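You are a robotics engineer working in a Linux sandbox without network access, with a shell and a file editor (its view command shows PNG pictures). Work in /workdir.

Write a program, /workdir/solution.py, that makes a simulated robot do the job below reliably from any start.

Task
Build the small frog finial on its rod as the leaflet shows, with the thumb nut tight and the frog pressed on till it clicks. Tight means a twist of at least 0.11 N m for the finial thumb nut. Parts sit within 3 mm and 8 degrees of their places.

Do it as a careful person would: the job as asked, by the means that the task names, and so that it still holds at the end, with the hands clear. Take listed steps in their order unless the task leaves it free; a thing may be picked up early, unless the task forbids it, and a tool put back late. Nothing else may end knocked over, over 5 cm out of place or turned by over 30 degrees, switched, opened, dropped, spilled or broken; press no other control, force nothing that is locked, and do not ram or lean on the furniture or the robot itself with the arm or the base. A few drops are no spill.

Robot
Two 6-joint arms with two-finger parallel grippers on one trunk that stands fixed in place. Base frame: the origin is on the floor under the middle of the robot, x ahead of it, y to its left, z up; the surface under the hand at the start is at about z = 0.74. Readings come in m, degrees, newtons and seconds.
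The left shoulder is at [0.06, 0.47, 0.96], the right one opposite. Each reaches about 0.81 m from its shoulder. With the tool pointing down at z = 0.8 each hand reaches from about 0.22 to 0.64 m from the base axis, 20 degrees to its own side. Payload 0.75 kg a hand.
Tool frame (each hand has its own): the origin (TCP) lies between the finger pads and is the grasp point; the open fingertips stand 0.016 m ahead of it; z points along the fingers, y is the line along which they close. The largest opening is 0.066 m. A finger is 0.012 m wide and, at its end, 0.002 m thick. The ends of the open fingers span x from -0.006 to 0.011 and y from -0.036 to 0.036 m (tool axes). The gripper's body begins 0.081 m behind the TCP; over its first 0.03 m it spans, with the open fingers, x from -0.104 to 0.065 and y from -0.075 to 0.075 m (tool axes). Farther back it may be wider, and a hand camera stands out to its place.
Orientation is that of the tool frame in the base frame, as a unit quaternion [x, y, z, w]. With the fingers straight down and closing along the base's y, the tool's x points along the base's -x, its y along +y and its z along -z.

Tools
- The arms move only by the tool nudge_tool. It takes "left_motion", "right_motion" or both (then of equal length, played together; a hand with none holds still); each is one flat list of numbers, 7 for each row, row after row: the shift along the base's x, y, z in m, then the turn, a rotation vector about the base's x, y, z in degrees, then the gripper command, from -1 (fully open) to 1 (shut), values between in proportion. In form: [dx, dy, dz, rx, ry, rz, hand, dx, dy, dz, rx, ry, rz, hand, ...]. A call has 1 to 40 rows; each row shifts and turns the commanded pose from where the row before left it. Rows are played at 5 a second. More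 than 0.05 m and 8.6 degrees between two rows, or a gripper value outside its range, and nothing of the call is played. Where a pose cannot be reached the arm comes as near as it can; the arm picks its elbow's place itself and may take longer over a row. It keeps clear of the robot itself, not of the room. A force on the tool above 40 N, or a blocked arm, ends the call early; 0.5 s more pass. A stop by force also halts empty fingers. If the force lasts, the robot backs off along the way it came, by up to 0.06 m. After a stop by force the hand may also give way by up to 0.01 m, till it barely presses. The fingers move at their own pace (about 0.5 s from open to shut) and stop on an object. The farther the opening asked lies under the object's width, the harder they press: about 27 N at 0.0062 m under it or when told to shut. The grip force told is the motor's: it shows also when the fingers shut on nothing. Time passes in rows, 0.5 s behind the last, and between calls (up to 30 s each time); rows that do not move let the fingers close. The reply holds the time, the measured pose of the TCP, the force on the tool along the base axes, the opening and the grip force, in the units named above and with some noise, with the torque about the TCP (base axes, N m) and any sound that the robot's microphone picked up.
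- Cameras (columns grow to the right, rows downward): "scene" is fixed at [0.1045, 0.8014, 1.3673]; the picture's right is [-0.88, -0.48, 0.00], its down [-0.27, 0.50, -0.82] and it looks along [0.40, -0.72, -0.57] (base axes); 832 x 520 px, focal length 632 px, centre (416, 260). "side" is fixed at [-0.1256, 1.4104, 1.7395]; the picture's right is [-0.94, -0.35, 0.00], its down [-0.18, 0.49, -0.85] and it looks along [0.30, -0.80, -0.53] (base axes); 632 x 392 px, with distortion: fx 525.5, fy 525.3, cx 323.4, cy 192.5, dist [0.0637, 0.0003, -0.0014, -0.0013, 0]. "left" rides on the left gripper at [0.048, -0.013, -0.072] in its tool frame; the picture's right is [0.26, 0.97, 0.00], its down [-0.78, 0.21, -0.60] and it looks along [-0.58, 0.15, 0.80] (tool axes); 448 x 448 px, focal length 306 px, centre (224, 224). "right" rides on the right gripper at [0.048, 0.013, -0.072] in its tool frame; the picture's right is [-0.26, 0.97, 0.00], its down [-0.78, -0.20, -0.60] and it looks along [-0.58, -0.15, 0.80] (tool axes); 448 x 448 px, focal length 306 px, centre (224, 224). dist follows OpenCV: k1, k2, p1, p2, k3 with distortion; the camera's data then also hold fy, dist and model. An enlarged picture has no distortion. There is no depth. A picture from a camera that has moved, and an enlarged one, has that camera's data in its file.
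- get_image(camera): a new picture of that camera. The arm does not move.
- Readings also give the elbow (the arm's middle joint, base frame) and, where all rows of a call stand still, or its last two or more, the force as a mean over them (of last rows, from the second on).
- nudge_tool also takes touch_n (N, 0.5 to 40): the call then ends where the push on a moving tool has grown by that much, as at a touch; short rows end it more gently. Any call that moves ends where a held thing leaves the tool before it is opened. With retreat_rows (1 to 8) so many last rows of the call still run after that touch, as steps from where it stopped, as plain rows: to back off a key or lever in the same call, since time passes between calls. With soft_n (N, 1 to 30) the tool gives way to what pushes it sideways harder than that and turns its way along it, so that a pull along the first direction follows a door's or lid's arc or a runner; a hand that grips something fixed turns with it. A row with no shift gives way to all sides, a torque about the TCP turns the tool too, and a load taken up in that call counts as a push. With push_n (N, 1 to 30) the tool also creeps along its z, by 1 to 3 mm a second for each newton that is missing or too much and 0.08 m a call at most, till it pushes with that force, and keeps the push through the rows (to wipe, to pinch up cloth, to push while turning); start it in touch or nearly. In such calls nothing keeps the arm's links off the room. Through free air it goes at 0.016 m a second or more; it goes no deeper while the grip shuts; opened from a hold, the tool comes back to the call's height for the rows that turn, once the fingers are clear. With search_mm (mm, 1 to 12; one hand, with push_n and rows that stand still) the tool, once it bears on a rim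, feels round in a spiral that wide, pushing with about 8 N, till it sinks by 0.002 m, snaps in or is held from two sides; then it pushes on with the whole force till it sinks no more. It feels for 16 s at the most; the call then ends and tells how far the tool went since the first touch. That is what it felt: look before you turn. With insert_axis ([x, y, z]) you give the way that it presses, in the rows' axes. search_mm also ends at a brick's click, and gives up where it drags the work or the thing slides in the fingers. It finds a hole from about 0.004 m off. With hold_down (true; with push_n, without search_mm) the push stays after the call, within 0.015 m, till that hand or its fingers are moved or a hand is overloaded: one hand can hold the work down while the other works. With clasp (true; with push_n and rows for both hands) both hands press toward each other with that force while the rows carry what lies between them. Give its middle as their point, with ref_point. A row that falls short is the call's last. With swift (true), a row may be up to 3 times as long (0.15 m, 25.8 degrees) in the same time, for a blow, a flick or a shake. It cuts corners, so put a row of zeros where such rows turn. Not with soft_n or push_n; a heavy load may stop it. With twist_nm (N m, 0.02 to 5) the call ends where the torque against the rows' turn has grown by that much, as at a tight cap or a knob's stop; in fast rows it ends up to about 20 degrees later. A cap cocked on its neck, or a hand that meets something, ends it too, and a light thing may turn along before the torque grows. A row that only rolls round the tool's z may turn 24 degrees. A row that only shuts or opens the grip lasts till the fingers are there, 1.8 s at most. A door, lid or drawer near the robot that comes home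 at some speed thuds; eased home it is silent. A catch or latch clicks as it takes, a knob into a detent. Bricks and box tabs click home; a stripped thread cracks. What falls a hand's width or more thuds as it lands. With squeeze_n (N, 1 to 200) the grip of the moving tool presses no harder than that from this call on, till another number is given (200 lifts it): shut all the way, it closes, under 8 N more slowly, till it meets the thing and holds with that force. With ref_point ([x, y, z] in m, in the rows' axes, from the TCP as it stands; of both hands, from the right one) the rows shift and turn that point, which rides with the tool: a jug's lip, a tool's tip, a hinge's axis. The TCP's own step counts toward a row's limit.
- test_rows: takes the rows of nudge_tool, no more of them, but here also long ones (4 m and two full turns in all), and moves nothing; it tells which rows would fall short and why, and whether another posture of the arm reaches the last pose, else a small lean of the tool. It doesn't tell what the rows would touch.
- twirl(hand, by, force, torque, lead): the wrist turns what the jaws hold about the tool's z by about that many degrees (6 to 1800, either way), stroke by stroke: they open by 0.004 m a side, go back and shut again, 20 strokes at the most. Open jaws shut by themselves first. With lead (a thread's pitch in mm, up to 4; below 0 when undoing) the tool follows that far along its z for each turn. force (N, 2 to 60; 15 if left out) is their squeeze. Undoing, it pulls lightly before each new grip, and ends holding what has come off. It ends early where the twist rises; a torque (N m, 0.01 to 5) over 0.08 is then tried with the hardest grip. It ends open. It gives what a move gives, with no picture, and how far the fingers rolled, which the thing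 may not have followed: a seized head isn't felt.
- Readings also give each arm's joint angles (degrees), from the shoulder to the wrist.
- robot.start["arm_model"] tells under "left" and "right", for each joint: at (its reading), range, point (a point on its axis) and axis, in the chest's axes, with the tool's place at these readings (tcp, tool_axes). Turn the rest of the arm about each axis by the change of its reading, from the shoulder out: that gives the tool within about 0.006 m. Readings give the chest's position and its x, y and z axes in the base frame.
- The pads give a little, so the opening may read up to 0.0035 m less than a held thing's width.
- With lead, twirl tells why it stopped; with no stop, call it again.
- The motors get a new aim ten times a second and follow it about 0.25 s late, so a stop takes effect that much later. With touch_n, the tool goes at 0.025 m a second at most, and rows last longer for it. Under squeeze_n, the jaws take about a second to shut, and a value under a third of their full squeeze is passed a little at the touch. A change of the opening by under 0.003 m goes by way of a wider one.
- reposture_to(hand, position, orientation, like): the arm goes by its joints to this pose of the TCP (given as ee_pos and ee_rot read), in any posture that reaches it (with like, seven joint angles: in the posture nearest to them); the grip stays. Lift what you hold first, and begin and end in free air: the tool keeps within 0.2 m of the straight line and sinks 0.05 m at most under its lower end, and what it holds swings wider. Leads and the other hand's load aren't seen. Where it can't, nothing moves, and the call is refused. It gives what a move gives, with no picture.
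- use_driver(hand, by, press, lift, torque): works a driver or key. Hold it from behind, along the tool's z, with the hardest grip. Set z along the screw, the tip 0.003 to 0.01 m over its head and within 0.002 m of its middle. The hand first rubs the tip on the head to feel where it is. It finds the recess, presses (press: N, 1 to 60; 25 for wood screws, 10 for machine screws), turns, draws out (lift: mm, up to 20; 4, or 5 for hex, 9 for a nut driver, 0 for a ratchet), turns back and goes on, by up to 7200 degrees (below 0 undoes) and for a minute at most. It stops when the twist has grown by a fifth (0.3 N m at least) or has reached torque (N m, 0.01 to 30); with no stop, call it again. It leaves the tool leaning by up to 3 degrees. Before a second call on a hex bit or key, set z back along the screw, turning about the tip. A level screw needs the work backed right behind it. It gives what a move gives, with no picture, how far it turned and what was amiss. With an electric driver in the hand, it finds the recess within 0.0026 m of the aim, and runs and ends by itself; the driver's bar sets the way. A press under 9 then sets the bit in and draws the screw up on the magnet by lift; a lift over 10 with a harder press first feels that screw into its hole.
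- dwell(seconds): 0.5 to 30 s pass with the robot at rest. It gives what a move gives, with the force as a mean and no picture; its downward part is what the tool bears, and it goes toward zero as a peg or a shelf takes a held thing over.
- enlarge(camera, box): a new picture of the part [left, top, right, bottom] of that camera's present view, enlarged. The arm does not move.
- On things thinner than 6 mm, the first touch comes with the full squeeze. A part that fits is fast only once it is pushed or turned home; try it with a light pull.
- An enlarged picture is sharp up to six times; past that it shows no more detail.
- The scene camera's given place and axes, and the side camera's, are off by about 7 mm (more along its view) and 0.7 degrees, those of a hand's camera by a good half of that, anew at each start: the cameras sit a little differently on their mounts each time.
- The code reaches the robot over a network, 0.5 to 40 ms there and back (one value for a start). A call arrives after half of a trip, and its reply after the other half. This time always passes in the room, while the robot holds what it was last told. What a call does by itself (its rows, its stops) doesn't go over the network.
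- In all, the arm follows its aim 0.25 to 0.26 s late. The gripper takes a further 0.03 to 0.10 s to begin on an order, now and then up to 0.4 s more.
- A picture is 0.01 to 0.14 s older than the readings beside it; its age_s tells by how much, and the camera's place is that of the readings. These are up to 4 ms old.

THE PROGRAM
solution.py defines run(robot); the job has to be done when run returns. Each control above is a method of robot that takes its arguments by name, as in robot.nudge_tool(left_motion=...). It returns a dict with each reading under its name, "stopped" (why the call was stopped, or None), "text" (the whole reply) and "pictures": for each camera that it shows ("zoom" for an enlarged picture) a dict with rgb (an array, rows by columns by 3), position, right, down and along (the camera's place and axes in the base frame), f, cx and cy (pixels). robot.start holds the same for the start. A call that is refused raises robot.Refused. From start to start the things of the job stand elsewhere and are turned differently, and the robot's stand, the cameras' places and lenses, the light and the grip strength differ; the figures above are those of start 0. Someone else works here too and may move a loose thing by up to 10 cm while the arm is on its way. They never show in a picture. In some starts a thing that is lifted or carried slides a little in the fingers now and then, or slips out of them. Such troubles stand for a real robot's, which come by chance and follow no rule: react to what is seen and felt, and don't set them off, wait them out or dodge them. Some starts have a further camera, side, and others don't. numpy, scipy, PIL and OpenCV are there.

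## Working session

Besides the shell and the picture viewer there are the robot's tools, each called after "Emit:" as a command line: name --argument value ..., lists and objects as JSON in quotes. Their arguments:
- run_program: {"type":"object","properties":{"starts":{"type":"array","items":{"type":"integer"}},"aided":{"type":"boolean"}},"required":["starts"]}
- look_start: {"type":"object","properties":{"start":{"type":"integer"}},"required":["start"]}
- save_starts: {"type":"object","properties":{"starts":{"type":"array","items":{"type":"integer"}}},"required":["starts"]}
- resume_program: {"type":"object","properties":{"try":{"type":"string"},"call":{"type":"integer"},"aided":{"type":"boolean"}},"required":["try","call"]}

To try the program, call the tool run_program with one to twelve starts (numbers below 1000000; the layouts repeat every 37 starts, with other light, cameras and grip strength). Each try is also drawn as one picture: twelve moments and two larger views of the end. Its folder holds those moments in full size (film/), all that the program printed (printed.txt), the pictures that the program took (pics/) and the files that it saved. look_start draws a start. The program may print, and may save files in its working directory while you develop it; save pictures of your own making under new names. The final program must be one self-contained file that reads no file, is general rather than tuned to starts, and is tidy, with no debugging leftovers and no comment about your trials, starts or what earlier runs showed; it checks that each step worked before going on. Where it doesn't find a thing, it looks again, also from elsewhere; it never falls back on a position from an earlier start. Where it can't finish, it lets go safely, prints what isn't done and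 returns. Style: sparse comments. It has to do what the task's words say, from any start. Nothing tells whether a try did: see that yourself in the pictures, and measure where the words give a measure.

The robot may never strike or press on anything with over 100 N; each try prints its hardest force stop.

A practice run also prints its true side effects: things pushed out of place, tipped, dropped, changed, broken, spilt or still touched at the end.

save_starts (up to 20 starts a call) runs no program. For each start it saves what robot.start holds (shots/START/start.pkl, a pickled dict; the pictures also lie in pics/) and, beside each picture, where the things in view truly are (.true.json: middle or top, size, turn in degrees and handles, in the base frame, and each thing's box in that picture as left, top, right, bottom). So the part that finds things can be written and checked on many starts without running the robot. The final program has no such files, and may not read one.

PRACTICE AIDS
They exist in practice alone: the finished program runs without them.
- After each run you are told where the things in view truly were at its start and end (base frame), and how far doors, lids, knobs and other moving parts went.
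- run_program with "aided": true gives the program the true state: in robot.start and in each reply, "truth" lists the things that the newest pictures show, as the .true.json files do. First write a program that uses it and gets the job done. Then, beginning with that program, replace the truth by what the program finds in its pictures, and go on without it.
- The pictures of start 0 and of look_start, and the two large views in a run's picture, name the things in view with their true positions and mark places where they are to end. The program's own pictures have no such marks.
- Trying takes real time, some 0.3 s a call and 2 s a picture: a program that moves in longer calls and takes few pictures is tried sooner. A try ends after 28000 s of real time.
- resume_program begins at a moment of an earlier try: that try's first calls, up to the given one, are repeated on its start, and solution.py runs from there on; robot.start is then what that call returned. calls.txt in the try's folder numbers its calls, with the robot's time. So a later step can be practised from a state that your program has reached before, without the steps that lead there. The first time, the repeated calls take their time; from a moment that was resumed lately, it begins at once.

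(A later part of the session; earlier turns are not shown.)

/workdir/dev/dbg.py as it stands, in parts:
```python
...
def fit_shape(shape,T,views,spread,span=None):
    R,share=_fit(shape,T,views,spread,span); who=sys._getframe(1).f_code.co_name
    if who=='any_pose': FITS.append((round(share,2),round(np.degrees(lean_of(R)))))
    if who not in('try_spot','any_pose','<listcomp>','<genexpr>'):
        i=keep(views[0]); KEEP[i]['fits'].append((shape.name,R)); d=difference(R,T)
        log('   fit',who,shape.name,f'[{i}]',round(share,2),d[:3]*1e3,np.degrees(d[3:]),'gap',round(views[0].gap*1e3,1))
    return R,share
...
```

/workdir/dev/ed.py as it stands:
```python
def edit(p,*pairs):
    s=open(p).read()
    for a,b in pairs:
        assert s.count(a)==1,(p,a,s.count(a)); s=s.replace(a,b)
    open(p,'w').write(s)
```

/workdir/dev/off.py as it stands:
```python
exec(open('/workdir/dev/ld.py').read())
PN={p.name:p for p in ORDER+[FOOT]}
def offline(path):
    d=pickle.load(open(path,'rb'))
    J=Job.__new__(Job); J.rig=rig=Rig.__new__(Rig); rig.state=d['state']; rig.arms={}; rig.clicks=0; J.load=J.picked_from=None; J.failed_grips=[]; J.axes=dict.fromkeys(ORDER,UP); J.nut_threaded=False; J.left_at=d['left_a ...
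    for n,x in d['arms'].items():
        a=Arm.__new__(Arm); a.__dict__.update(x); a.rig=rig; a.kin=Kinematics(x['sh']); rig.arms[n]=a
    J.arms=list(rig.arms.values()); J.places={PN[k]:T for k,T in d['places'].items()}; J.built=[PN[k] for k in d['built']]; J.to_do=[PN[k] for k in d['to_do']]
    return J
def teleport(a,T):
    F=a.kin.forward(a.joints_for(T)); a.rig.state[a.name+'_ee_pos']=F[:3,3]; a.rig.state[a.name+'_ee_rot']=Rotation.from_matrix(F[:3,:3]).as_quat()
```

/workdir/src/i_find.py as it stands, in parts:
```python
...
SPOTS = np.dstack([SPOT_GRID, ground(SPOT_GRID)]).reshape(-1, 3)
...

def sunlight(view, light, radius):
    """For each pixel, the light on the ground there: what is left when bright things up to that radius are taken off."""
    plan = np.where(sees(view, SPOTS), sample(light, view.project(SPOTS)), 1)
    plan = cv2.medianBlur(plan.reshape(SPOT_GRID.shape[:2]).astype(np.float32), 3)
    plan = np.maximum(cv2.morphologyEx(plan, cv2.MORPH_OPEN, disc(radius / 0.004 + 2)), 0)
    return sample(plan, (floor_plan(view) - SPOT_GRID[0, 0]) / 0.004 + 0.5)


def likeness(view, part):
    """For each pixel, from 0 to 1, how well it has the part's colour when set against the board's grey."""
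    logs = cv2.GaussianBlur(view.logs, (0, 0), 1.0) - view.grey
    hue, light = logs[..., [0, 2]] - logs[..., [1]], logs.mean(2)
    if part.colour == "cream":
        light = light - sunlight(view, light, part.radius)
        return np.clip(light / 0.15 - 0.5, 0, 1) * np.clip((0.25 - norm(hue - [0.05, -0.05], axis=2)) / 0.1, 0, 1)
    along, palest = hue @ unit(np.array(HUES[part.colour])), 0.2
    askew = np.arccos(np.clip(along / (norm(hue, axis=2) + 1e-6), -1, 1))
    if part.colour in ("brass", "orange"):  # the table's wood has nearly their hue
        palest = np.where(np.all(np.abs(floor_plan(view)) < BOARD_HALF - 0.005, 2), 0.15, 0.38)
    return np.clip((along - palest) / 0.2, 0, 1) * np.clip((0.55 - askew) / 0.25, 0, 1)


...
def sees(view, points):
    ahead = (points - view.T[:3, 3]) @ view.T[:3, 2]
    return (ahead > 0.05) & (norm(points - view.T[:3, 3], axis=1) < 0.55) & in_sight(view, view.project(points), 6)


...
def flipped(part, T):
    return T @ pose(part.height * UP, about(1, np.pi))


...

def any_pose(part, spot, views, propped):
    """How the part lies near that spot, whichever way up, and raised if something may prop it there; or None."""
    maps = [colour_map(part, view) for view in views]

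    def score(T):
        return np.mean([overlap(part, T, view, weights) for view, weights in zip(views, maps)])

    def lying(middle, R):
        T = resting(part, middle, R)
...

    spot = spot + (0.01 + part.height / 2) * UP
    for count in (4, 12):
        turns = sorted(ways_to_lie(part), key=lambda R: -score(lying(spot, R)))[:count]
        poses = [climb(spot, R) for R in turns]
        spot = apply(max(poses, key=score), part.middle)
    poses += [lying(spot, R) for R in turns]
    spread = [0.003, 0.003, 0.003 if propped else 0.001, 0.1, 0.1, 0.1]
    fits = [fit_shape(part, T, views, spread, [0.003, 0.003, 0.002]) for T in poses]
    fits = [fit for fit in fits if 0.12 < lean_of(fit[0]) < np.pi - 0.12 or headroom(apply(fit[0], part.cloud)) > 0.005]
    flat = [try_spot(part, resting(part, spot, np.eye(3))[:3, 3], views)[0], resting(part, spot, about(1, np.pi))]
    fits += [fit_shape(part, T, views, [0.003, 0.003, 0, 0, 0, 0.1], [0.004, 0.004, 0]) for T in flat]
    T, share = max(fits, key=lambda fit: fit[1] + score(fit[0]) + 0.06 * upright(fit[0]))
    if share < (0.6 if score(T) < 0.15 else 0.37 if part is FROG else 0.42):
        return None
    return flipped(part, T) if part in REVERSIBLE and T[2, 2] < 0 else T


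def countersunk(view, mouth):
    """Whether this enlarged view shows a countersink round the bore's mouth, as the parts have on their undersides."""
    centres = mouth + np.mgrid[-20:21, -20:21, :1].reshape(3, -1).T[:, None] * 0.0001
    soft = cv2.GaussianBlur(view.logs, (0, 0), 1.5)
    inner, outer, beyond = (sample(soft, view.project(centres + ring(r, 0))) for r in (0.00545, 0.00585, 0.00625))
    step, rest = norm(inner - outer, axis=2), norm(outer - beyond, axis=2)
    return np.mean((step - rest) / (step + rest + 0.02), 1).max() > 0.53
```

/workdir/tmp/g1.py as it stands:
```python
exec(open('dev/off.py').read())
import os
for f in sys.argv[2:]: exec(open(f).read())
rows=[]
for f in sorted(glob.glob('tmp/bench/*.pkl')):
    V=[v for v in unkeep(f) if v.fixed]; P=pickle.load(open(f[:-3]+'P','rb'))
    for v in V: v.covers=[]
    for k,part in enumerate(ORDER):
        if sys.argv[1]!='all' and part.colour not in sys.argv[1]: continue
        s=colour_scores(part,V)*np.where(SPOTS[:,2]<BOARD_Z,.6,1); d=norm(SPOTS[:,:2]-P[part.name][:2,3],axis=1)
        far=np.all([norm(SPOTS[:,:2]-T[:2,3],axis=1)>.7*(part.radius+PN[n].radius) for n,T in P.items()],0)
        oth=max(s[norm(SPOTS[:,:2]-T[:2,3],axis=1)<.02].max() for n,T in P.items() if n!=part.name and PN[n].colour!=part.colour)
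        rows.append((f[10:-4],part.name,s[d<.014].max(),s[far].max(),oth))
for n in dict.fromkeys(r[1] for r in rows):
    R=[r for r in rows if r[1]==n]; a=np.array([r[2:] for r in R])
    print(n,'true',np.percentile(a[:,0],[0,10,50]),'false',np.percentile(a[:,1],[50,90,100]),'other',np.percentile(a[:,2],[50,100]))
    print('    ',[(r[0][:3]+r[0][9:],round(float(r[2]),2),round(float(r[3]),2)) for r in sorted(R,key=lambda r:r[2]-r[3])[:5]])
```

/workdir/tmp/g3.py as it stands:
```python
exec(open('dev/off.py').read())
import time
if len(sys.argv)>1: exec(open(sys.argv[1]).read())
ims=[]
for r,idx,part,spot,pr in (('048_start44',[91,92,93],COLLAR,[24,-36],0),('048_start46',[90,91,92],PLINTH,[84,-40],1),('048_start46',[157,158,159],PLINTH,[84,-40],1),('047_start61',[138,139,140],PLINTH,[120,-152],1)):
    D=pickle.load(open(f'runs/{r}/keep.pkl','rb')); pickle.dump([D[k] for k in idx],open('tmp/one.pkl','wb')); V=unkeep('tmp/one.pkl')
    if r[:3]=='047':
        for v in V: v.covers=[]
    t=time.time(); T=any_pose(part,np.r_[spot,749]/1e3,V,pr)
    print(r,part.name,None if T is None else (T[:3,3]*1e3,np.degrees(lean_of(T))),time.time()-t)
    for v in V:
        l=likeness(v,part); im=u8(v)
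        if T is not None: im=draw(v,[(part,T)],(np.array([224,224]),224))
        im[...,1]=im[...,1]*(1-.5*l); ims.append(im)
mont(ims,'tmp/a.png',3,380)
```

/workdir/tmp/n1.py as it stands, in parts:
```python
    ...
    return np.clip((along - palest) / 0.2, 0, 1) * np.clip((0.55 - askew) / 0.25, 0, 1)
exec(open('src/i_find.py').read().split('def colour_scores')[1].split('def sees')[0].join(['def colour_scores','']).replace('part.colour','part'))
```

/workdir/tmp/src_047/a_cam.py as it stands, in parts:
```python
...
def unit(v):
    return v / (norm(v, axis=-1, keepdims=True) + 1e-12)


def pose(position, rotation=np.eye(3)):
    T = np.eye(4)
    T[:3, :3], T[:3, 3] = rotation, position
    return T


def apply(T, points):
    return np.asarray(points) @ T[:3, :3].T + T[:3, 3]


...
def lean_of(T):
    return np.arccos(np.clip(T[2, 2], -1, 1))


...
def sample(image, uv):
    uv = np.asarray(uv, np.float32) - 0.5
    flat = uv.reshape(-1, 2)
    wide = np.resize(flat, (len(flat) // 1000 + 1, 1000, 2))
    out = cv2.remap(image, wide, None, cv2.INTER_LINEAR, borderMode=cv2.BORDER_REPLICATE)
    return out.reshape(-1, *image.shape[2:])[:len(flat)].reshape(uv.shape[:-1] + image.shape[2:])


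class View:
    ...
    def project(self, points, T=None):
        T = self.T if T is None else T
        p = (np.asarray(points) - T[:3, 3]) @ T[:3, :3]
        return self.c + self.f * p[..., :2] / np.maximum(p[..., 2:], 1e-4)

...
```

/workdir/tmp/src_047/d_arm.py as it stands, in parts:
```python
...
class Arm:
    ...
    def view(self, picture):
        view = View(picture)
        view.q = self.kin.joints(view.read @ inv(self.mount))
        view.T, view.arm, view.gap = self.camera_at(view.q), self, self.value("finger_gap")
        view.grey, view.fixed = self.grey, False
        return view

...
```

View /workdir/tmp/a.png

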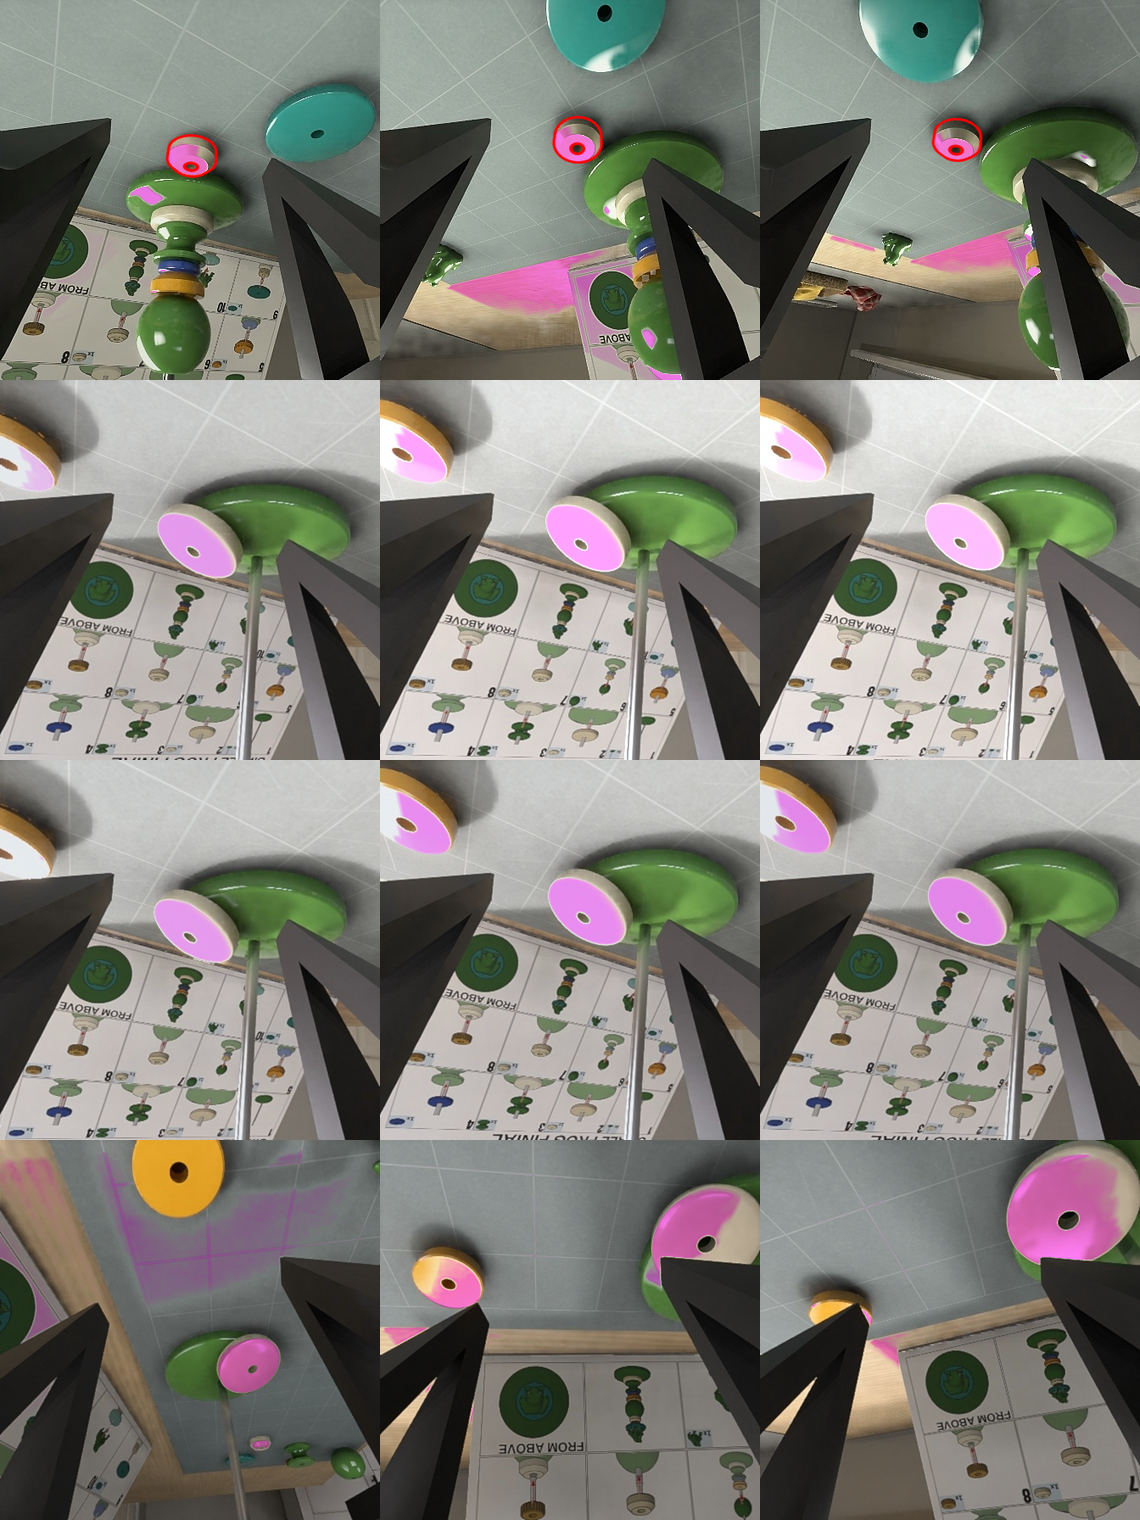

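```bash
cd /workdir && cat > tmp/g4.py <<'E'
src=open('src/i_find.py').read()
a=src.index('def any_pose'); b=src.index('def countersunk')
s=src[a:b].replace("    T, share = max(fits","    print(sorted([(round(f[1],2),round(score(f[0]),2),round(np.degrees(lean_of(f[0]))),(apply(f[0],part.middle)*1e3).round().tolist()) for f in fits])[::-1][:5], [(round(score(T),2),round(np.degrees(lean_of(T))),(apply(T,part.middle)*1e3).round().tolist()) for T in poses[:6]])\n    T, share = max(fits").replace("        return None","        return T")
exec(s)
E
python3 tmp/g3.py tmp/g4.py; grep -n "foot" runs/048_start46/log.txt | tail -3;  grep -n "foot" runs/047_start61/log.txt | tail -3; grep -i "plinth" runs/048_start46/*.txt | grep -v log.txt | head
```

```text
[(0.81, np.float64(0.09), 0, [22.0, -33.0, 756.0]), (0.49, np.float64(0.14), 158, [19.0, -32.0, 760.0]), (0.48, np.float64(0.15), 158, [19.0, -32.0, 760.0]), (0.47, np.float64(0.08), 180, [22.0, -33.0, 756.0]), (0.46, np.float64(0.04), 158, [19.0, -32.0, 760.0])] [(np.float64(0.18), 140, [20.0, -36.0, 762.0]), (np.float64(0.18), 139, [20.0, -36.0, 762.0]), (np.float64(0.18), 140, [20.0, -35.0, 762.0]), (np.float64(0.21), 160, [18.0, -34.0, 760.0]), (np.float64(0.19), 152, [18.0, -34.0, 761.0]), (np.float64(0.22), 158, [18.0, -34.0, 760.0])]
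048_start44 neck collar (array([ 21.96, -32.83, 749.  ]), np.float64(0.0)) 6.11932635307312
[(0.5, np.float64(0.13), 156, [77.0, -41.0, 768.0]), (0.42, np.float64(0.21), 155, [82.0, -39.0, 766.0]), (0.41, np.float64(0.21), 156, [83.0, -39.0, 765.0]), (0.41, np.float64(0.21), 155, [83.0, -39.0, 765.0]), (0.4, np.float64(0.06), 24, [80.0, -41.0, 770.0])] [(np.float64(0.27), 154, [84.0, -39.0, 765.0]), (np.float64(0.27), 156, [86.0, -38.0, 764.0]), (np.float64(0.25), 21, [86.0, -38.0, 765.0]), (np.float64(0.25), 21, [86.0, -38.0, 765.0]), (np.float64(0.27), 155, [86.0, -38.0, 765.0]), (np.float64(0.27), 155, [85.0, -38.0, 765.0])]
048_start46 plinth disc (array([ 76.82, -43.08, 773.06]), np.float64(156.2930743432269)) 6.958181142807007
[(0.44, np.float64(0.26), 25, [77.0, -42.0, 770.0]), (0.43, np.float64(0.27), 25, [78.0, -42.0, 770.0]), (0.42, np.float64(0.3), 156, [77.0, -40.0, 767.0]), (0.41, np.float64(0.37), 156, [80.0, -40.0, 767.0]), (0.41, np.float64(0.37), 156, [80.0, -40.0, 766.0])] [(np.float64(0.43), 156, [85.0, -38.0, 764.0]), (np.float64(0.43), 157, [86.0, -38.0, 764.0]), (np.float64(0.41), 22, [85.0, -38.0, 765.0]), (np.float64(0.41), 22, [86.0, -38.0, 765.0]), (np.float64(0.43), 156, [85.0, -38.0, 765.0]), (np.float64(0.42), 155, [84.0, -39.0, 765.0])]
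048_start46 plinth disc (array([ 80.28, -42.22, 772.13]), np.float64(155.7363101470213)) 5.241281509399414
[(0.19, np.float64(-0.52), 0, [137.0, -290.0, 755.0]), (0.18, np.float64(-0.52), 180, [134.0, -288.0, 755.0]), (0.0, np.float64(0.0), 80, [139.0, -293.0, 824.0]), (0.0, np.float64(0.0), 80, [139.0, -293.0, 824.0]), (0.0, np.float64(0.0), 80, [139.0, -293.0, 824.0])] [(np.float64(0.0), 59, [139.0, -293.0, 824.0]), (np.float64(0.0), 69, [134.0, -293.0, 824.0]), (np.float64(0.0), 69, [139.0, -293.0, 824.0]), (np.float64(0.0), 69, [139.0, -293.0, 824.0]), (np.float64(0.0), 70, [139.0, -293.0, 824.0]), (np.float64(0.0), 70, [139.0, -293.0, 824.0])]
047_start61 plinth disc (array([ 134.53, -294.29,  820.93]), np.float64(58.61572288121616)) 2.7604963779449463
217: 222  1266.6    fit refit foot [163] 0.72 [-0. -0. -0.] [-0. -0. -0.] gap 65.9
220: 223  1267.9    fit refit foot [164] 0.72 [ 0.1  0.  -0. ] [ 0. -0. -0.] gap 65.9
222: 225  1277.4    fit refit foot [165] 0.75 [ 0.1  0.  -0. ] [-0. -0.  0.] gap 66.2
405: 389  2085.5    fit refit foot [269] 0.71 [-0.  0. -0.] [ 0.  0. -0.] gap 65.7
408: 390  2086.8    fit refit foot [270] 0.72 [ 0.   0.1 -0. ] [0. 0. 0.] gap 65.7
410: 392  2096.4    fit refit foot [271] 0.71 [-0.1 -0.4  0. ] [ 0. -0. -0.] gap 66.1
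runs/048_start46/printed.txt:DROP plinth disc 91 [  4.4 -53.3  -0. ]
runs/048_start46/printed.txt:Attempt 1 with the plinth disc: dropped.
runs/048_start46/printed.txt:  seek 132 plinth disc None true (array([  5., -43.,  23.]), 24)
runs/048_start46/printed.txt:Attempt 2 with the plinth disc: the plinth disc is not seen on the rod.
runs/048_start46/printed.txt:  seek 177 plinth disc None true (array([  5., -43.,  23.]), 24)
runs/048_start46/printed.txt:Attempt 3 with the plinth disc: the plinth disc is not seen on the rod.
runs/048_start46/printed.txt:  seek 221 plinth disc None true (array([  5., -43.,  23.]), 24)
runs/048_start46/printed.txt:Attempt 4 with the plinth disc: the plinth disc is not seen on the rod.
```

View /workdir/tmp/a.png

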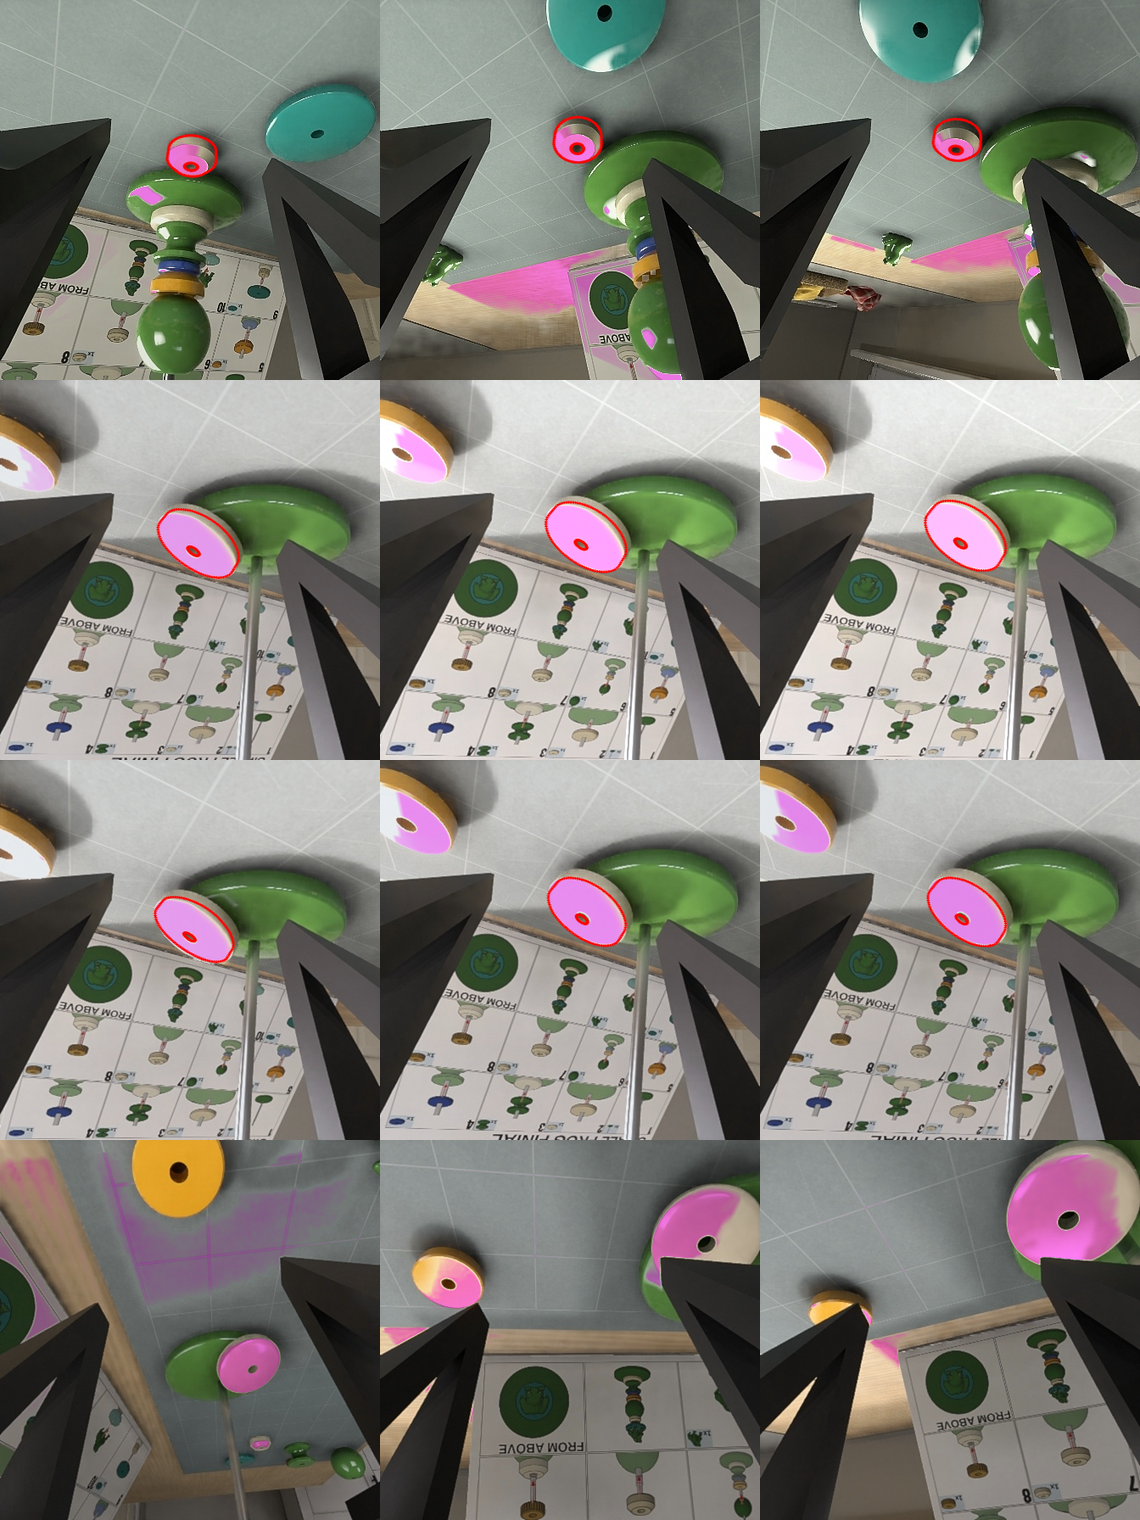

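```bash
cd /workdir && cat > tmp/w1.py <<'E'
import os
KW=float(os.environ.get('KW',2.5))
_like=likeness
def likeness(view, part):
    if part.colour!='cream': return _like(view,part)
    logs = cv2.GaussianBlur(view.logs, (0, 0), 1.0) - view.grey
    hue, light = logs[..., [0, 2]] - logs[..., [1]], logs.mean(2)
    light = light + KW * (hue @ np.float32([0.6, -0.8]))
    light = light - sunlight(view, light, part.radius)
    return np.clip(light / 0.15 - float(os.environ.get('OFF',0.5)), 0, 1) * np.clip((0.25 - norm(hue - [0.05, -0.05], axis=2)) / 0.1, 0, 1)
E
cat tmp/w1.py tmp/g4.py > tmp/w2.py; (python3 tmp/g3.py tmp/w2.py | cut -c1-420) & (python3 tmp/g1.py cream tmp/none.py; python3 tmp/g1.py cream tmp/w1.py); wait
```

```text
[(0.81, np.float64(0.58), 0, [22.0, -33.0, 756.0]), (0.51, np.float64(0.64), 162, [22.0, -33.0, 756.0]), (0.51, np.float64(0.64), 162, [21.0, -33.0, 756.0]), (0.5, np.float64(0.63), 162, [21.0, -32.0, 756.0]), (0.5, np.float64(0.63), 162, [21.0, -33.0, 756.0])] [(np.float64(0.62), 3, [24.0, -35.0, 757.0]), (np.float64(0.58), 164, [19.0, -33.0, 759.0]), (np.float64(0.58), 163, [19.0, -33.0, 759.0]), (np.float64(0.58),
048_start44 neck collar (array([ 21.96, -32.83, 749.  ]), np.float64(0.0)) 5.1804680824279785
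[(0.53, np.float64(-0.01), 156, [75.0, -41.0, 768.0]), (0.49, np.float64(0.0), 156, [77.0, -41.0, 768.0]), (0.47, np.float64(-0.11), 25, [78.0, -42.0, 770.0]), (0.47, np.float64(-0.11), 25, [77.0, -42.0, 771.0]), (0.47, np.float64(-0.11), 25, [77.0, -42.0, 770.0])] [(np.float64(0.06), 152, [78.0, -39.0, 766.0]), (np.float64(0.06), 151, [78.0, -39.0, 766.0]), (np.float64(0.06), 30, [78.0, -40.0, 768.0]), (np.float64(0
048_start46 plinth disc (array([ 75.19, -43.74, 773.9 ]), np.float64(156.28880356880958)) 5.743232488632202
[(0.83, np.float64(-0.15), 24, [69.0, -44.0, 772.0]), (0.51, np.float64(-0.07), 156, [74.0, -42.0, 769.0]), (0.51, np.float64(-0.07), 156, [73.0, -42.0, 769.0]), (0.46, np.float64(-0.15), 25, [76.0, -43.0, 771.0]), (0.46, np.float64(-0.15), 25, [76.0, -43.0, 771.0])] [(np.float64(0.0), 151, [77.0, -40.0, 767.0]), (np.float64(-0.0), 28, [79.0, -39.0, 768.0]), (np.float64(-0.0), 153, [76.0, -41.0, 767.0]), (np.float64(
048_start46 plinth disc (array([ 68.52, -41.63, 766.41]), np.float64(24.113972920019616)) 8.018789768218994
[(0.24, np.float64(-0.15), 0, [202.0, -208.0, 755.0]), (0.15, np.float64(-0.04), 131, [186.0, -228.0, 764.0]), (0.15, np.float64(-0.04), 130, [185.0, -226.0, 764.0]), (0.14, np.float64(-0.03), 123, [187.0, -228.0, 766.0]), (0.13, np.float64(-0.03), 123, [188.0, -229.0, 766.0])] [(np.float64(-0.02), 123, [186.0, -226.0, 766.0]), (np.float64(-0.02), 123, [185.0, -227.0, 766.0]), (np.float64(-0.04), 57, [187.0, -227.0, 
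047_start61 plinth disc (array([ 201.87, -208.31,  749.  ]), np.float64(0.0)) 4.916564226150513
plinth disc true [0.54 0.73 0.86] false [0.22 0.35 0.5 ] other [0.18 0.5 ]
     [('04846', 0.58, 0.39), ('04862', 0.54, 0.24), ('04762', 0.55, 0.24), ('04860', 0.89, 0.5), ('044150', 0.6, 0.19)]
neck collar true [0.75 0.89 1.04] false [0.24 0.34 0.54] other [0.31 0.79]
     [('04624', 0.75, 0.44), ('04846', 0.78, 0.41), ('04860', 1.07, 0.54), ('04626', 0.88, 0.34), ('03413', 0.84, 0.23)]
plinth disc true [0.26 0.69 0.88] false [0.23 0.32 0.48] other [0.21 0.51]
     [('03719', 0.26, 0.29), ('04846', 0.3, 0.3), ('04480', 0.38, 0.23), ('04860', 0.68, 0.48), ('044166', 0.65, 0.3)]
neck collar true [0.54 0.99 1.24] false [0.28 0.34 0.41] other [0.28 0.73]
     [('04846', 0.59, 0.35), ('03415', 0.54, 0.27), ('03719', 0.87, 0.33), ('04626', 0.99, 0.34), ('04838', 0.98, 0.29)]
```

View /workdir/tmp/a.png

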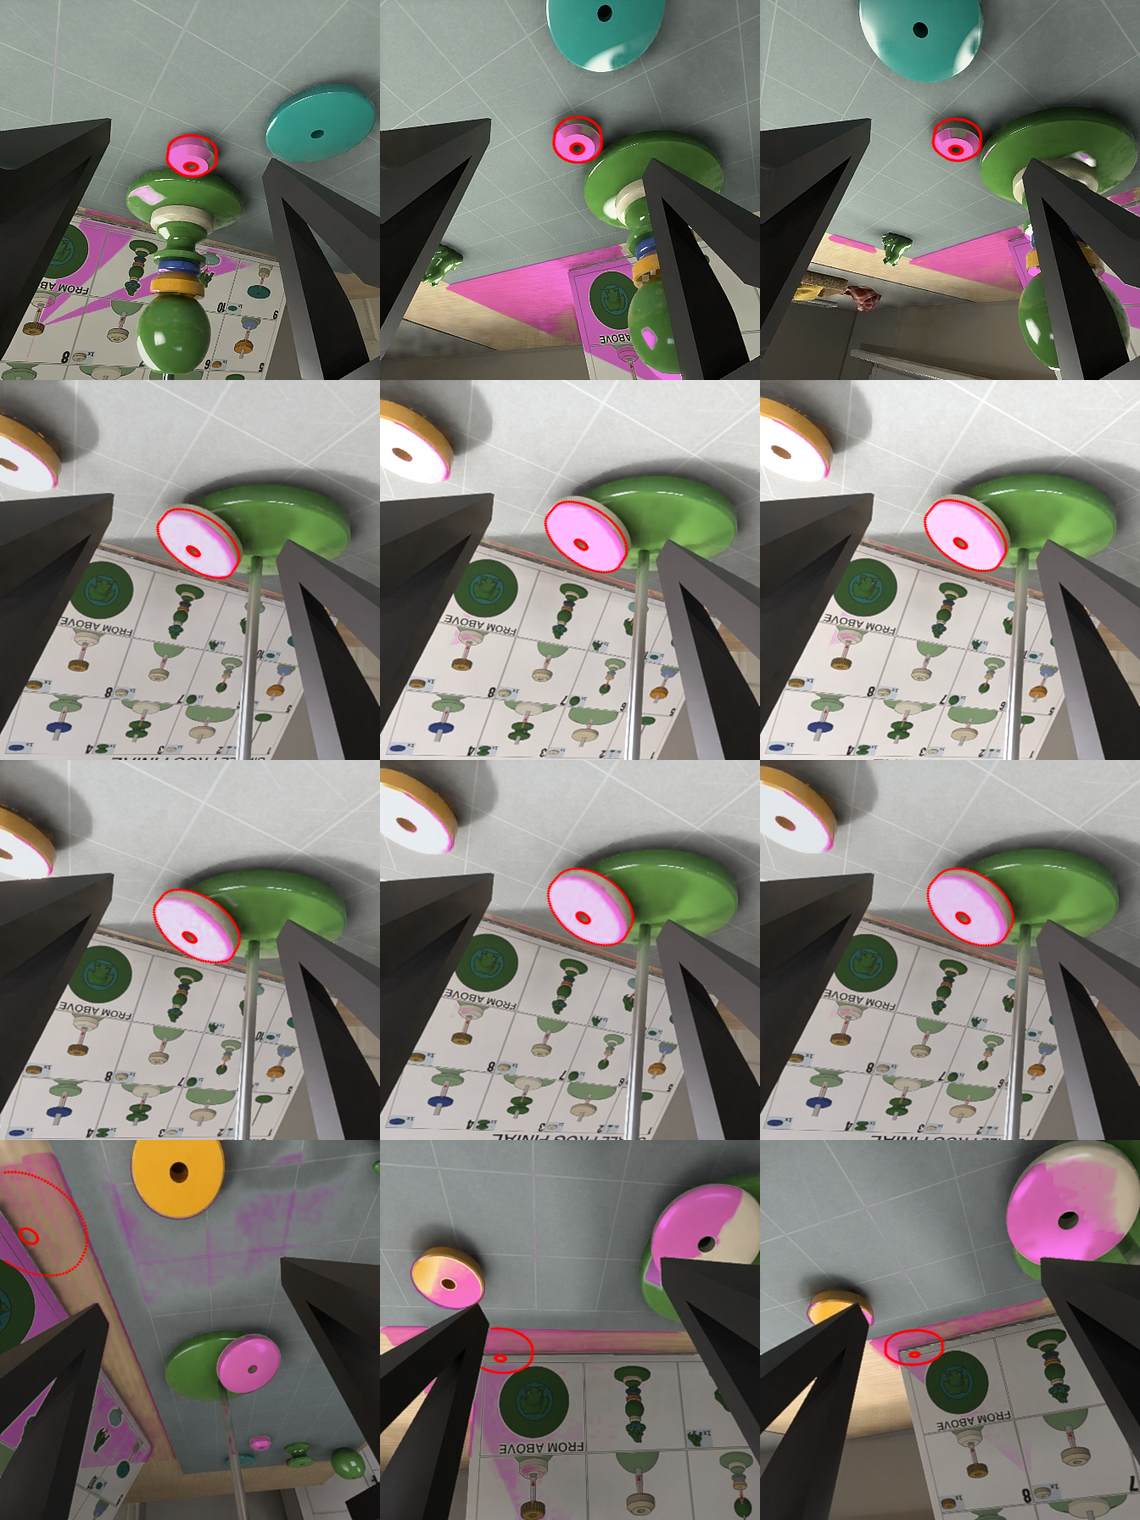

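```bash
cd /workdir && cat > tmp/w1.py <<'E'
import os
KW=float(os.environ.get('KW',1.5))
_like=likeness
def likeness(view, part):
    if part.colour!='cream': return _like(view,part)
    logs = cv2.GaussianBlur(view.logs, (0, 0), 1.0) - view.grey
    hue, light = logs[..., [0, 2]] - logs[..., [1]], logs.mean(2)
    lead = np.max([cue - sunlight(view, cue, part.radius) for cue in (light, KW*(hue @ [0.6, -0.8]))], 0)
    return np.clip(lead / 0.15 - 0.5, 0, 1) * np.clip((0.25 - norm(hue - [0.05, -0.05], axis=2)) / 0.1, 0, 1)
E
sed -i 's/\[120,-152\]/[62,-128]/' tmp/g3.py; grep -h "foot" runs/047_start61/*.txt | head -3; python3 - <<'E'
import pickle
print(pickle.load(open('/workdir/runs/047_start61/mount_disc.pkl','rb'))['places']['foot'][:3,3])
E
cat tmp/w1.py tmp/g4.py > tmp/w2.py; (python3 tmp/g3.py tmp/w2.py | cut -c1-320) & (python3 tmp/g1.py cream tmp/w1.py); wait
```

```text
  14    52.7    option foot 0.83 [ 95.5 -46.3] 0
  15    66.4    fit refit foot [12] 0.8 [-0.3 -0.5 -0. ] [0. 0. 0.] gap 66.3
  43   152.3    option foot 0.76 [ 95.5 -46.3] 0
[ 0.09524295 -0.04683047  0.749     ]
[(0.81, np.float64(0.88), 0, [22.0, -33.0, 756.0]), (0.52, np.float64(0.83), 170, [21.0, -32.0, 755.0]), (0.52, np.float64(0.83), 170, [21.0, -32.0, 755.0]), (0.52, np.float64(0.83), 170, [21.0, -32.0, 755.0]), (0.5, np.float64(0.87), 171, [22.0, -33.0, 754.0])] [(np.float64(0.88), 0, [22.0, -33.0, 756.0]), (np.float64
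048_start44 neck collar (array([ 21.96, -32.83, 749.  ]), np.float64(0.0)) 7.566415309906006
[(0.5, np.float64(0.18), 156, [77.0, -41.0, 768.0]), (0.5, np.float64(0.18), 156, [77.0, -41.0, 767.0]), (0.42, np.float64(0.23), 155, [82.0, -39.0, 765.0]), (0.41, np.float64(0.23), 156, [83.0, -39.0, 765.0]), (0.41, np.float64(0.23), 155, [83.0, -39.0, 765.0])] [(np.float64(0.29), 155, [85.0, -38.0, 765.0]), (np.floa
048_start46 plinth disc (array([ 76.86, -43.06, 773.03]), np.float64(156.29905893422844)) 8.579280853271484
[(0.45, np.float64(0.35), 156, [76.0, -41.0, 767.0]), (0.45, np.float64(0.28), 25, [77.0, -42.0, 770.0]), (0.44, np.float64(0.29), 25, [77.0, -42.0, 770.0]), (0.44, np.float64(0.28), 25, [77.0, -42.0, 770.0]), (0.41, np.float64(0.39), 156, [80.0, -40.0, 767.0])] [(np.float64(0.45), 157, [86.0, -38.0, 764.0]), (np.float
048_start46 plinth disc (array([ 80.13, -42.33, 772.24]), np.float64(155.63320095155248)) 8.78331446647644
[(0.92, np.float64(0.64), 22, [71.0, -77.0, 774.0]), (0.68, np.float64(0.65), 158, [71.0, -76.0, 771.0]), (0.66, np.float64(0.64), 21, [71.0, -77.0, 774.0]), (0.61, np.float64(0.65), 162, [71.0, -77.0, 774.0]), (0.5, np.float64(0.65), 163, [71.0, -79.0, 774.0])] [(np.float64(0.76), 22, [75.0, -76.0, 771.0]), (np.float6
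047_start61 plinth disc (array([ 72.15, -75.24, 768.36]), np.float64(21.636222355661324)) 8.080179929733276
plinth disc true [0.61 0.77 0.88] false [0.24 0.35 0.48] other [0.21 0.51]
     [('04846', 0.61, 0.35), ('04624', 0.79, 0.41), ('04860', 0.86, 0.48), ('044150', 0.63, 0.22), ('03719', 0.75, 0.26)]
neck collar true [0.81 1.02 1.23] false [0.28 0.36 0.52] other [0.31 0.75]
     [('04846', 0.81, 0.49), ('04626', 0.94, 0.3), ('04860', 1.17, 0.52), ('03411', 1.02, 0.37), ('04838', 0.94, 0.26)]
```

View /workdir/tmp/a.png

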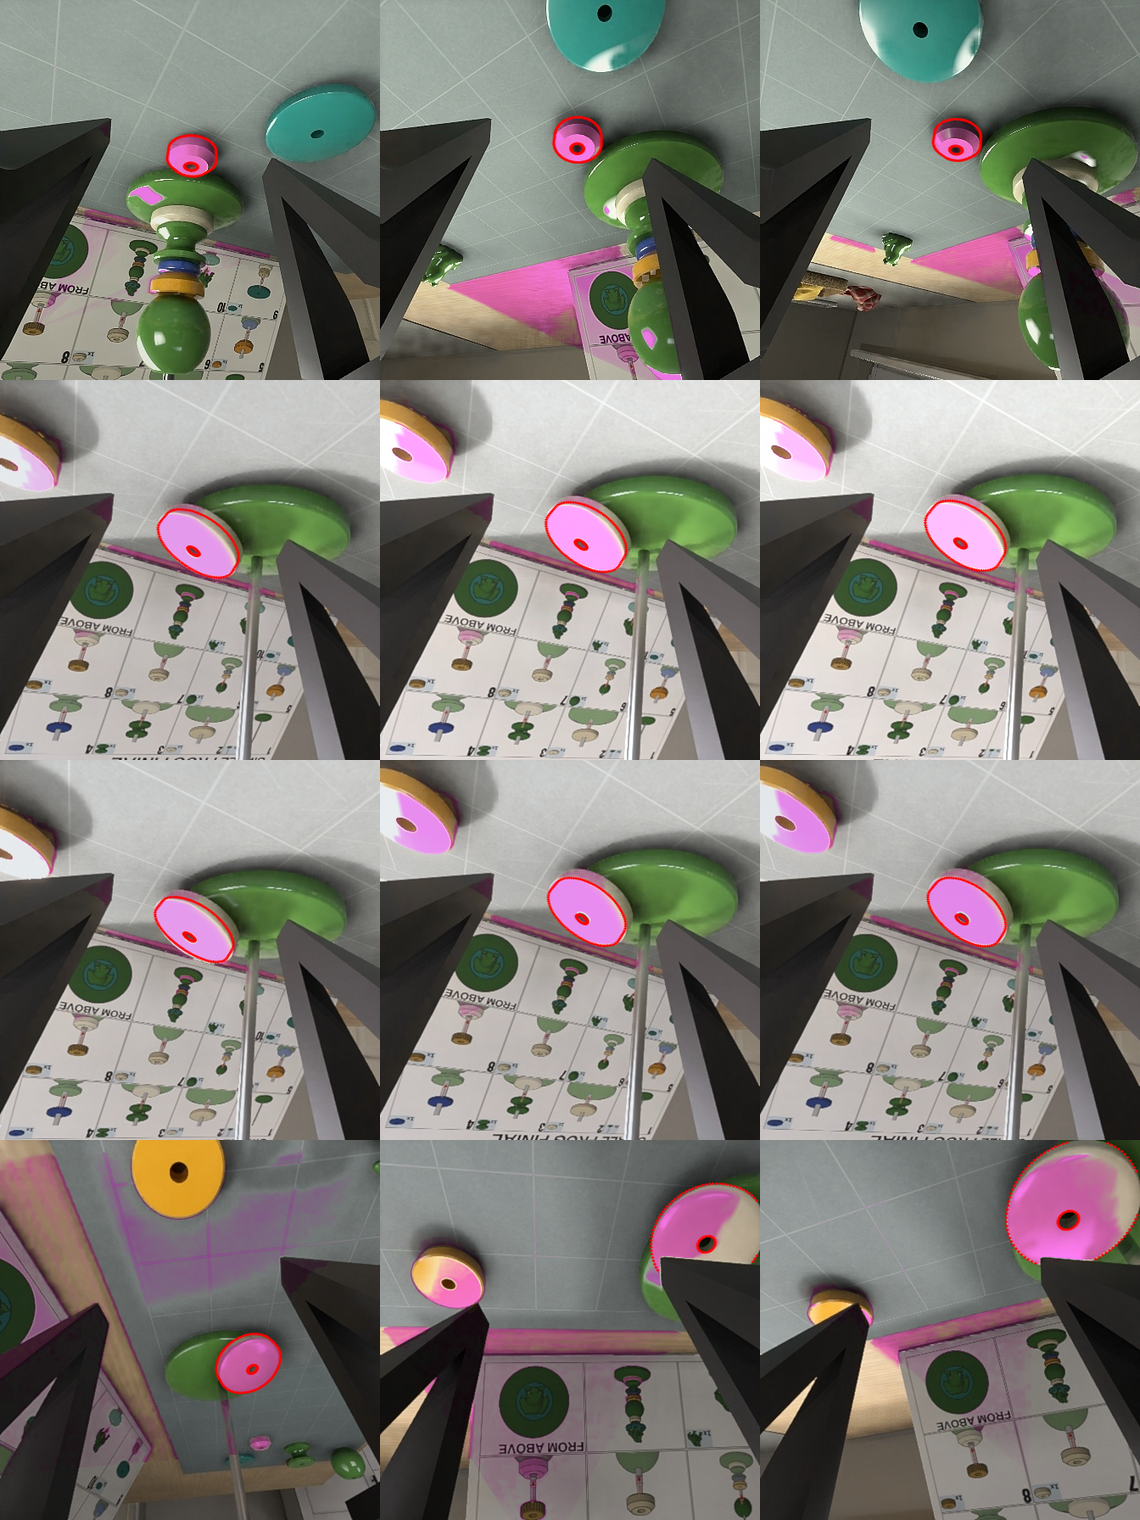

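```bash
cd /workdir && python3 - <<'E'
exec(open('dev/ed.py').read())
edit('src/i_find.py',("""        light = light - sunlight(view, light, part.radius)
        return np.clip(light / 0.15 - 0.5, 0, 1) * np.clip((0.25 - norm(hue - [0.05, -0.05], axis=2)) / 0.1, 0, 1)
""","""        lead = np.max([cue - backdrop(view, cue, part.radius) for cue in (light, hue @ [0.9, -1.2])], 0)
        return np.clip(lead / 0.15 - 0.5, 0, 1) * np.clip((0.25 - norm(hue - [0.05, -0.05], axis=2)) / 0.1, 0, 1)
"""),
('''def sunlight(view, light, radius):
    """For each pixel, the light on the ground there: what is left when bright things up to that radius are taken off."""
    plan = np.where(sees(view, SPOTS), sample(light, view.project(SPOTS)), 1)
''','''def backdrop(view, cue, radius):
    """For each pixel, the cue's value on the bare ground there: what is left when peaks up to that radius are taken off."""
    plan = np.where(sees(view, SPOTS), sample(np.float32(cue), view.project(SPOTS)), 1)
'''),
('''    if part.colour == "cream":
''','''    if part.colour == "cream":  # brighter or warmer than the ground around it
'''),
('''    fits = [fit_shape(part, T, views, spread, [0.003, 0.003, 0.002]) for T in poses]
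''','''    if propped:  # its height is then unknown, and colour alone tells its distance poorly
        poses += [pose(step * unit(views[0].T[:3, 3] - spot)) @ T for T in poses[:6] for step in (0.007, 0.014)]
    fits = [fit_shape(part, T, views, spread, [0.003, 0.003, 0.002]) for T in poses]
'''))
E
python3 tmp/g3.py tmp/g4.py | cut -c1-320
```

```text
[(0.81, np.float64(0.88), 0, [22.0, -33.0, 756.0]), (0.52, np.float64(0.83), 170, [21.0, -32.0, 755.0]), (0.52, np.float64(0.83), 170, [21.0, -32.0, 755.0]), (0.52, np.float64(0.83), 170, [21.0, -32.0, 755.0]), (0.5, np.float64(0.87), 171, [22.0, -33.0, 754.0])] [(np.float64(0.88), 0, [22.0, -33.0, 756.0]), (np.float64
048_start44 neck collar (array([ 21.96, -32.83, 749.  ]), np.float64(0.0)) 5.668062686920166
[(0.5, np.float64(0.18), 156, [77.0, -41.0, 768.0]), (0.5, np.float64(0.18), 156, [77.0, -41.0, 767.0]), (0.48, np.float64(0.07), 25, [77.0, -43.0, 771.0]), (0.47, np.float64(0.08), 25, [77.0, -42.0, 770.0]), (0.47, np.float64(0.07), 25, [76.0, -43.0, 771.0])] [(np.float64(0.29), 155, [85.0, -38.0, 765.0]), (np.float64
048_start46 plinth disc (array([ 76.86, -43.06, 773.03]), np.float64(156.29905893422844)) 9.751822710037231
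[(0.46, np.float64(0.24), 25, [76.0, -43.0, 771.0]), (0.45, np.float64(0.35), 156, [76.0, -41.0, 767.0]), (0.45, np.float64(0.28), 25, [77.0, -42.0, 770.0]), (0.45, np.float64(0.25), 25, [76.0, -43.0, 771.0]), (0.44, np.float64(0.29), 25, [77.0, -42.0, 770.0])] [(np.float64(0.45), 157, [86.0, -38.0, 764.0]), (np.float6
048_start46 plinth disc (array([ 79.07, -42.9 , 772.83]), np.float64(155.4361626825457)) 9.086323022842407
[(0.92, np.float64(0.64), 22, [71.0, -77.0, 774.0]), (0.68, np.float64(0.65), 158, [71.0, -76.0, 771.0]), (0.66, np.float64(0.64), 21, [71.0, -77.0, 774.0]), (0.61, np.float64(0.65), 162, [71.0, -77.0, 774.0]), (0.5, np.float64(0.65), 163, [71.0, -79.0, 774.0])] [(np.float64(0.76), 22, [75.0, -76.0, 771.0]), (np.float6
047_start61 plinth disc (array([ 72.15, -75.24, 768.36]), np.float64(21.636222355661324)) 6.119252681732178
```

```bash
cd /workdir && python3 - <<'E'
exec(open('dev/ed.py').read())
edit('src/i_find.py',
('''    if propped:  # its height is then unknown, and colour alone tells its distance poorly
        poses += [pose(step * unit(views[0].T[:3, 3] - spot)) @ T for T in poses[:6] for step in (0.007, 0.014)]
    fits = [fit_shape(part, T, views, spread, [0.003, 0.003, 0.002]) for T in poses]
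''','''    fits = [fit_shape(part, T, views, spread, [0.003, 0.003, 0.002]) for T in poses]
    if propped:  # its height is then unknown, and colour alone tells its distance poorly
        nearer = pose(0.008 * unit(views[0].T[:3, 3] - spot))
        fits += [fit_shape(part, nearer @ T, views, spread, [0.012] * 3) for T in poses[:6]]
'''))
E
python3 tmp/g3.py tmp/g4.py | cut -c1-320
```

```text
[(0.81, np.float64(0.88), 0, [22.0, -33.0, 756.0]), (0.52, np.float64(0.83), 170, [21.0, -32.0, 755.0]), (0.52, np.float64(0.83), 170, [21.0, -32.0, 755.0]), (0.52, np.float64(0.83), 170, [21.0, -32.0, 755.0]), (0.5, np.float64(0.87), 171, [22.0, -33.0, 754.0])] [(np.float64(0.88), 0, [22.0, -33.0, 756.0]), (np.float64
048_start44 neck collar (array([ 21.96, -32.83, 749.  ]), np.float64(0.0)) 7.534328460693359
[(0.5, np.float64(0.18), 156, [77.0, -41.0, 768.0]), (0.5, np.float64(0.18), 156, [77.0, -41.0, 767.0]), (0.47, np.float64(0.08), 25, [77.0, -42.0, 771.0]), (0.47, np.float64(0.08), 25, [77.0, -42.0, 770.0]), (0.42, np.float64(0.23), 155, [82.0, -39.0, 765.0])] [(np.float64(0.29), 155, [85.0, -38.0, 765.0]), (np.float6
048_start46 plinth disc (array([ 76.86, -43.06, 773.03]), np.float64(156.29905893422844)) 10.093437671661377
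[(0.45, np.float64(0.35), 156, [76.0, -41.0, 767.0]), (0.45, np.float64(0.28), 25, [77.0, -42.0, 770.0]), (0.45, np.float64(0.25), 25, [76.0, -43.0, 771.0]), (0.44, np.float64(0.29), 25, [77.0, -42.0, 770.0]), (0.44, np.float64(0.28), 25, [77.0, -42.0, 770.0])] [(np.float64(0.45), 157, [86.0, -38.0, 764.0]), (np.float6
048_start46 plinth disc (array([ 78.33, -43.36, 773.26]), np.float64(155.48131212690296)) 10.06605863571167
[(0.92, np.float64(0.64), 22, [71.0, -77.0, 774.0]), (0.68, np.float64(0.65), 158, [71.0, -76.0, 771.0]), (0.66, np.float64(0.64), 21, [71.0, -77.0, 774.0]), (0.61, np.float64(0.65), 162, [71.0, -77.0, 774.0]), (0.5, np.float64(0.65), 163, [71.0, -79.0, 774.0])] [(np.float64(0.76), 22, [75.0, -76.0, 771.0]), (np.float6
047_start61 plinth disc (array([ 72.15, -75.24, 768.36]), np.float64(21.636222355661324)) 8.299525499343872
```

```bash
cd /workdir && python3 - <<'E'
exec(open('dev/ed.py').read())
edit('src/i_find.py',
('''    if propped:  # its height is then unknown, and colour alone tells its distance poorly
        nearer = pose(0.008 * unit(views[0].T[:3, 3] - spot))
        fits += [fit_shape(part, nearer @ T, views, spread, [0.012] * 3) for T in poses[:6]]
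''',''))
E
(python3 tmp/l2.py 0 30 > tmp/l2a.txt 2>&1 &  python3 tmp/l2.py 30 60 > tmp/l2b.txt 2>&1; wait; cat tmp/l2a.txt tmp/l2b.txt)
```

```text
bad 0 of 30 relays/try 2.9 cpu/try 9.2 tilt pct [ 7.5 32.5 35. ]
31 lily pad [160.  52.] foot [-104.  100.] sh [-411.  445.] the lily pad is out of reach
32 frog [158. -46.] foot [ 17. -25.] sh [-397.  435.] the frog is out of reach
52 bead ring [128. -18.] foot [18. 11.] sh [-397.  435.] no spot is free for the bead ring
bad 3 of 30 relays/try 3.2333333333333334 cpu/try 9.7 tilt pct [ 5.  27.5 35. ]
```

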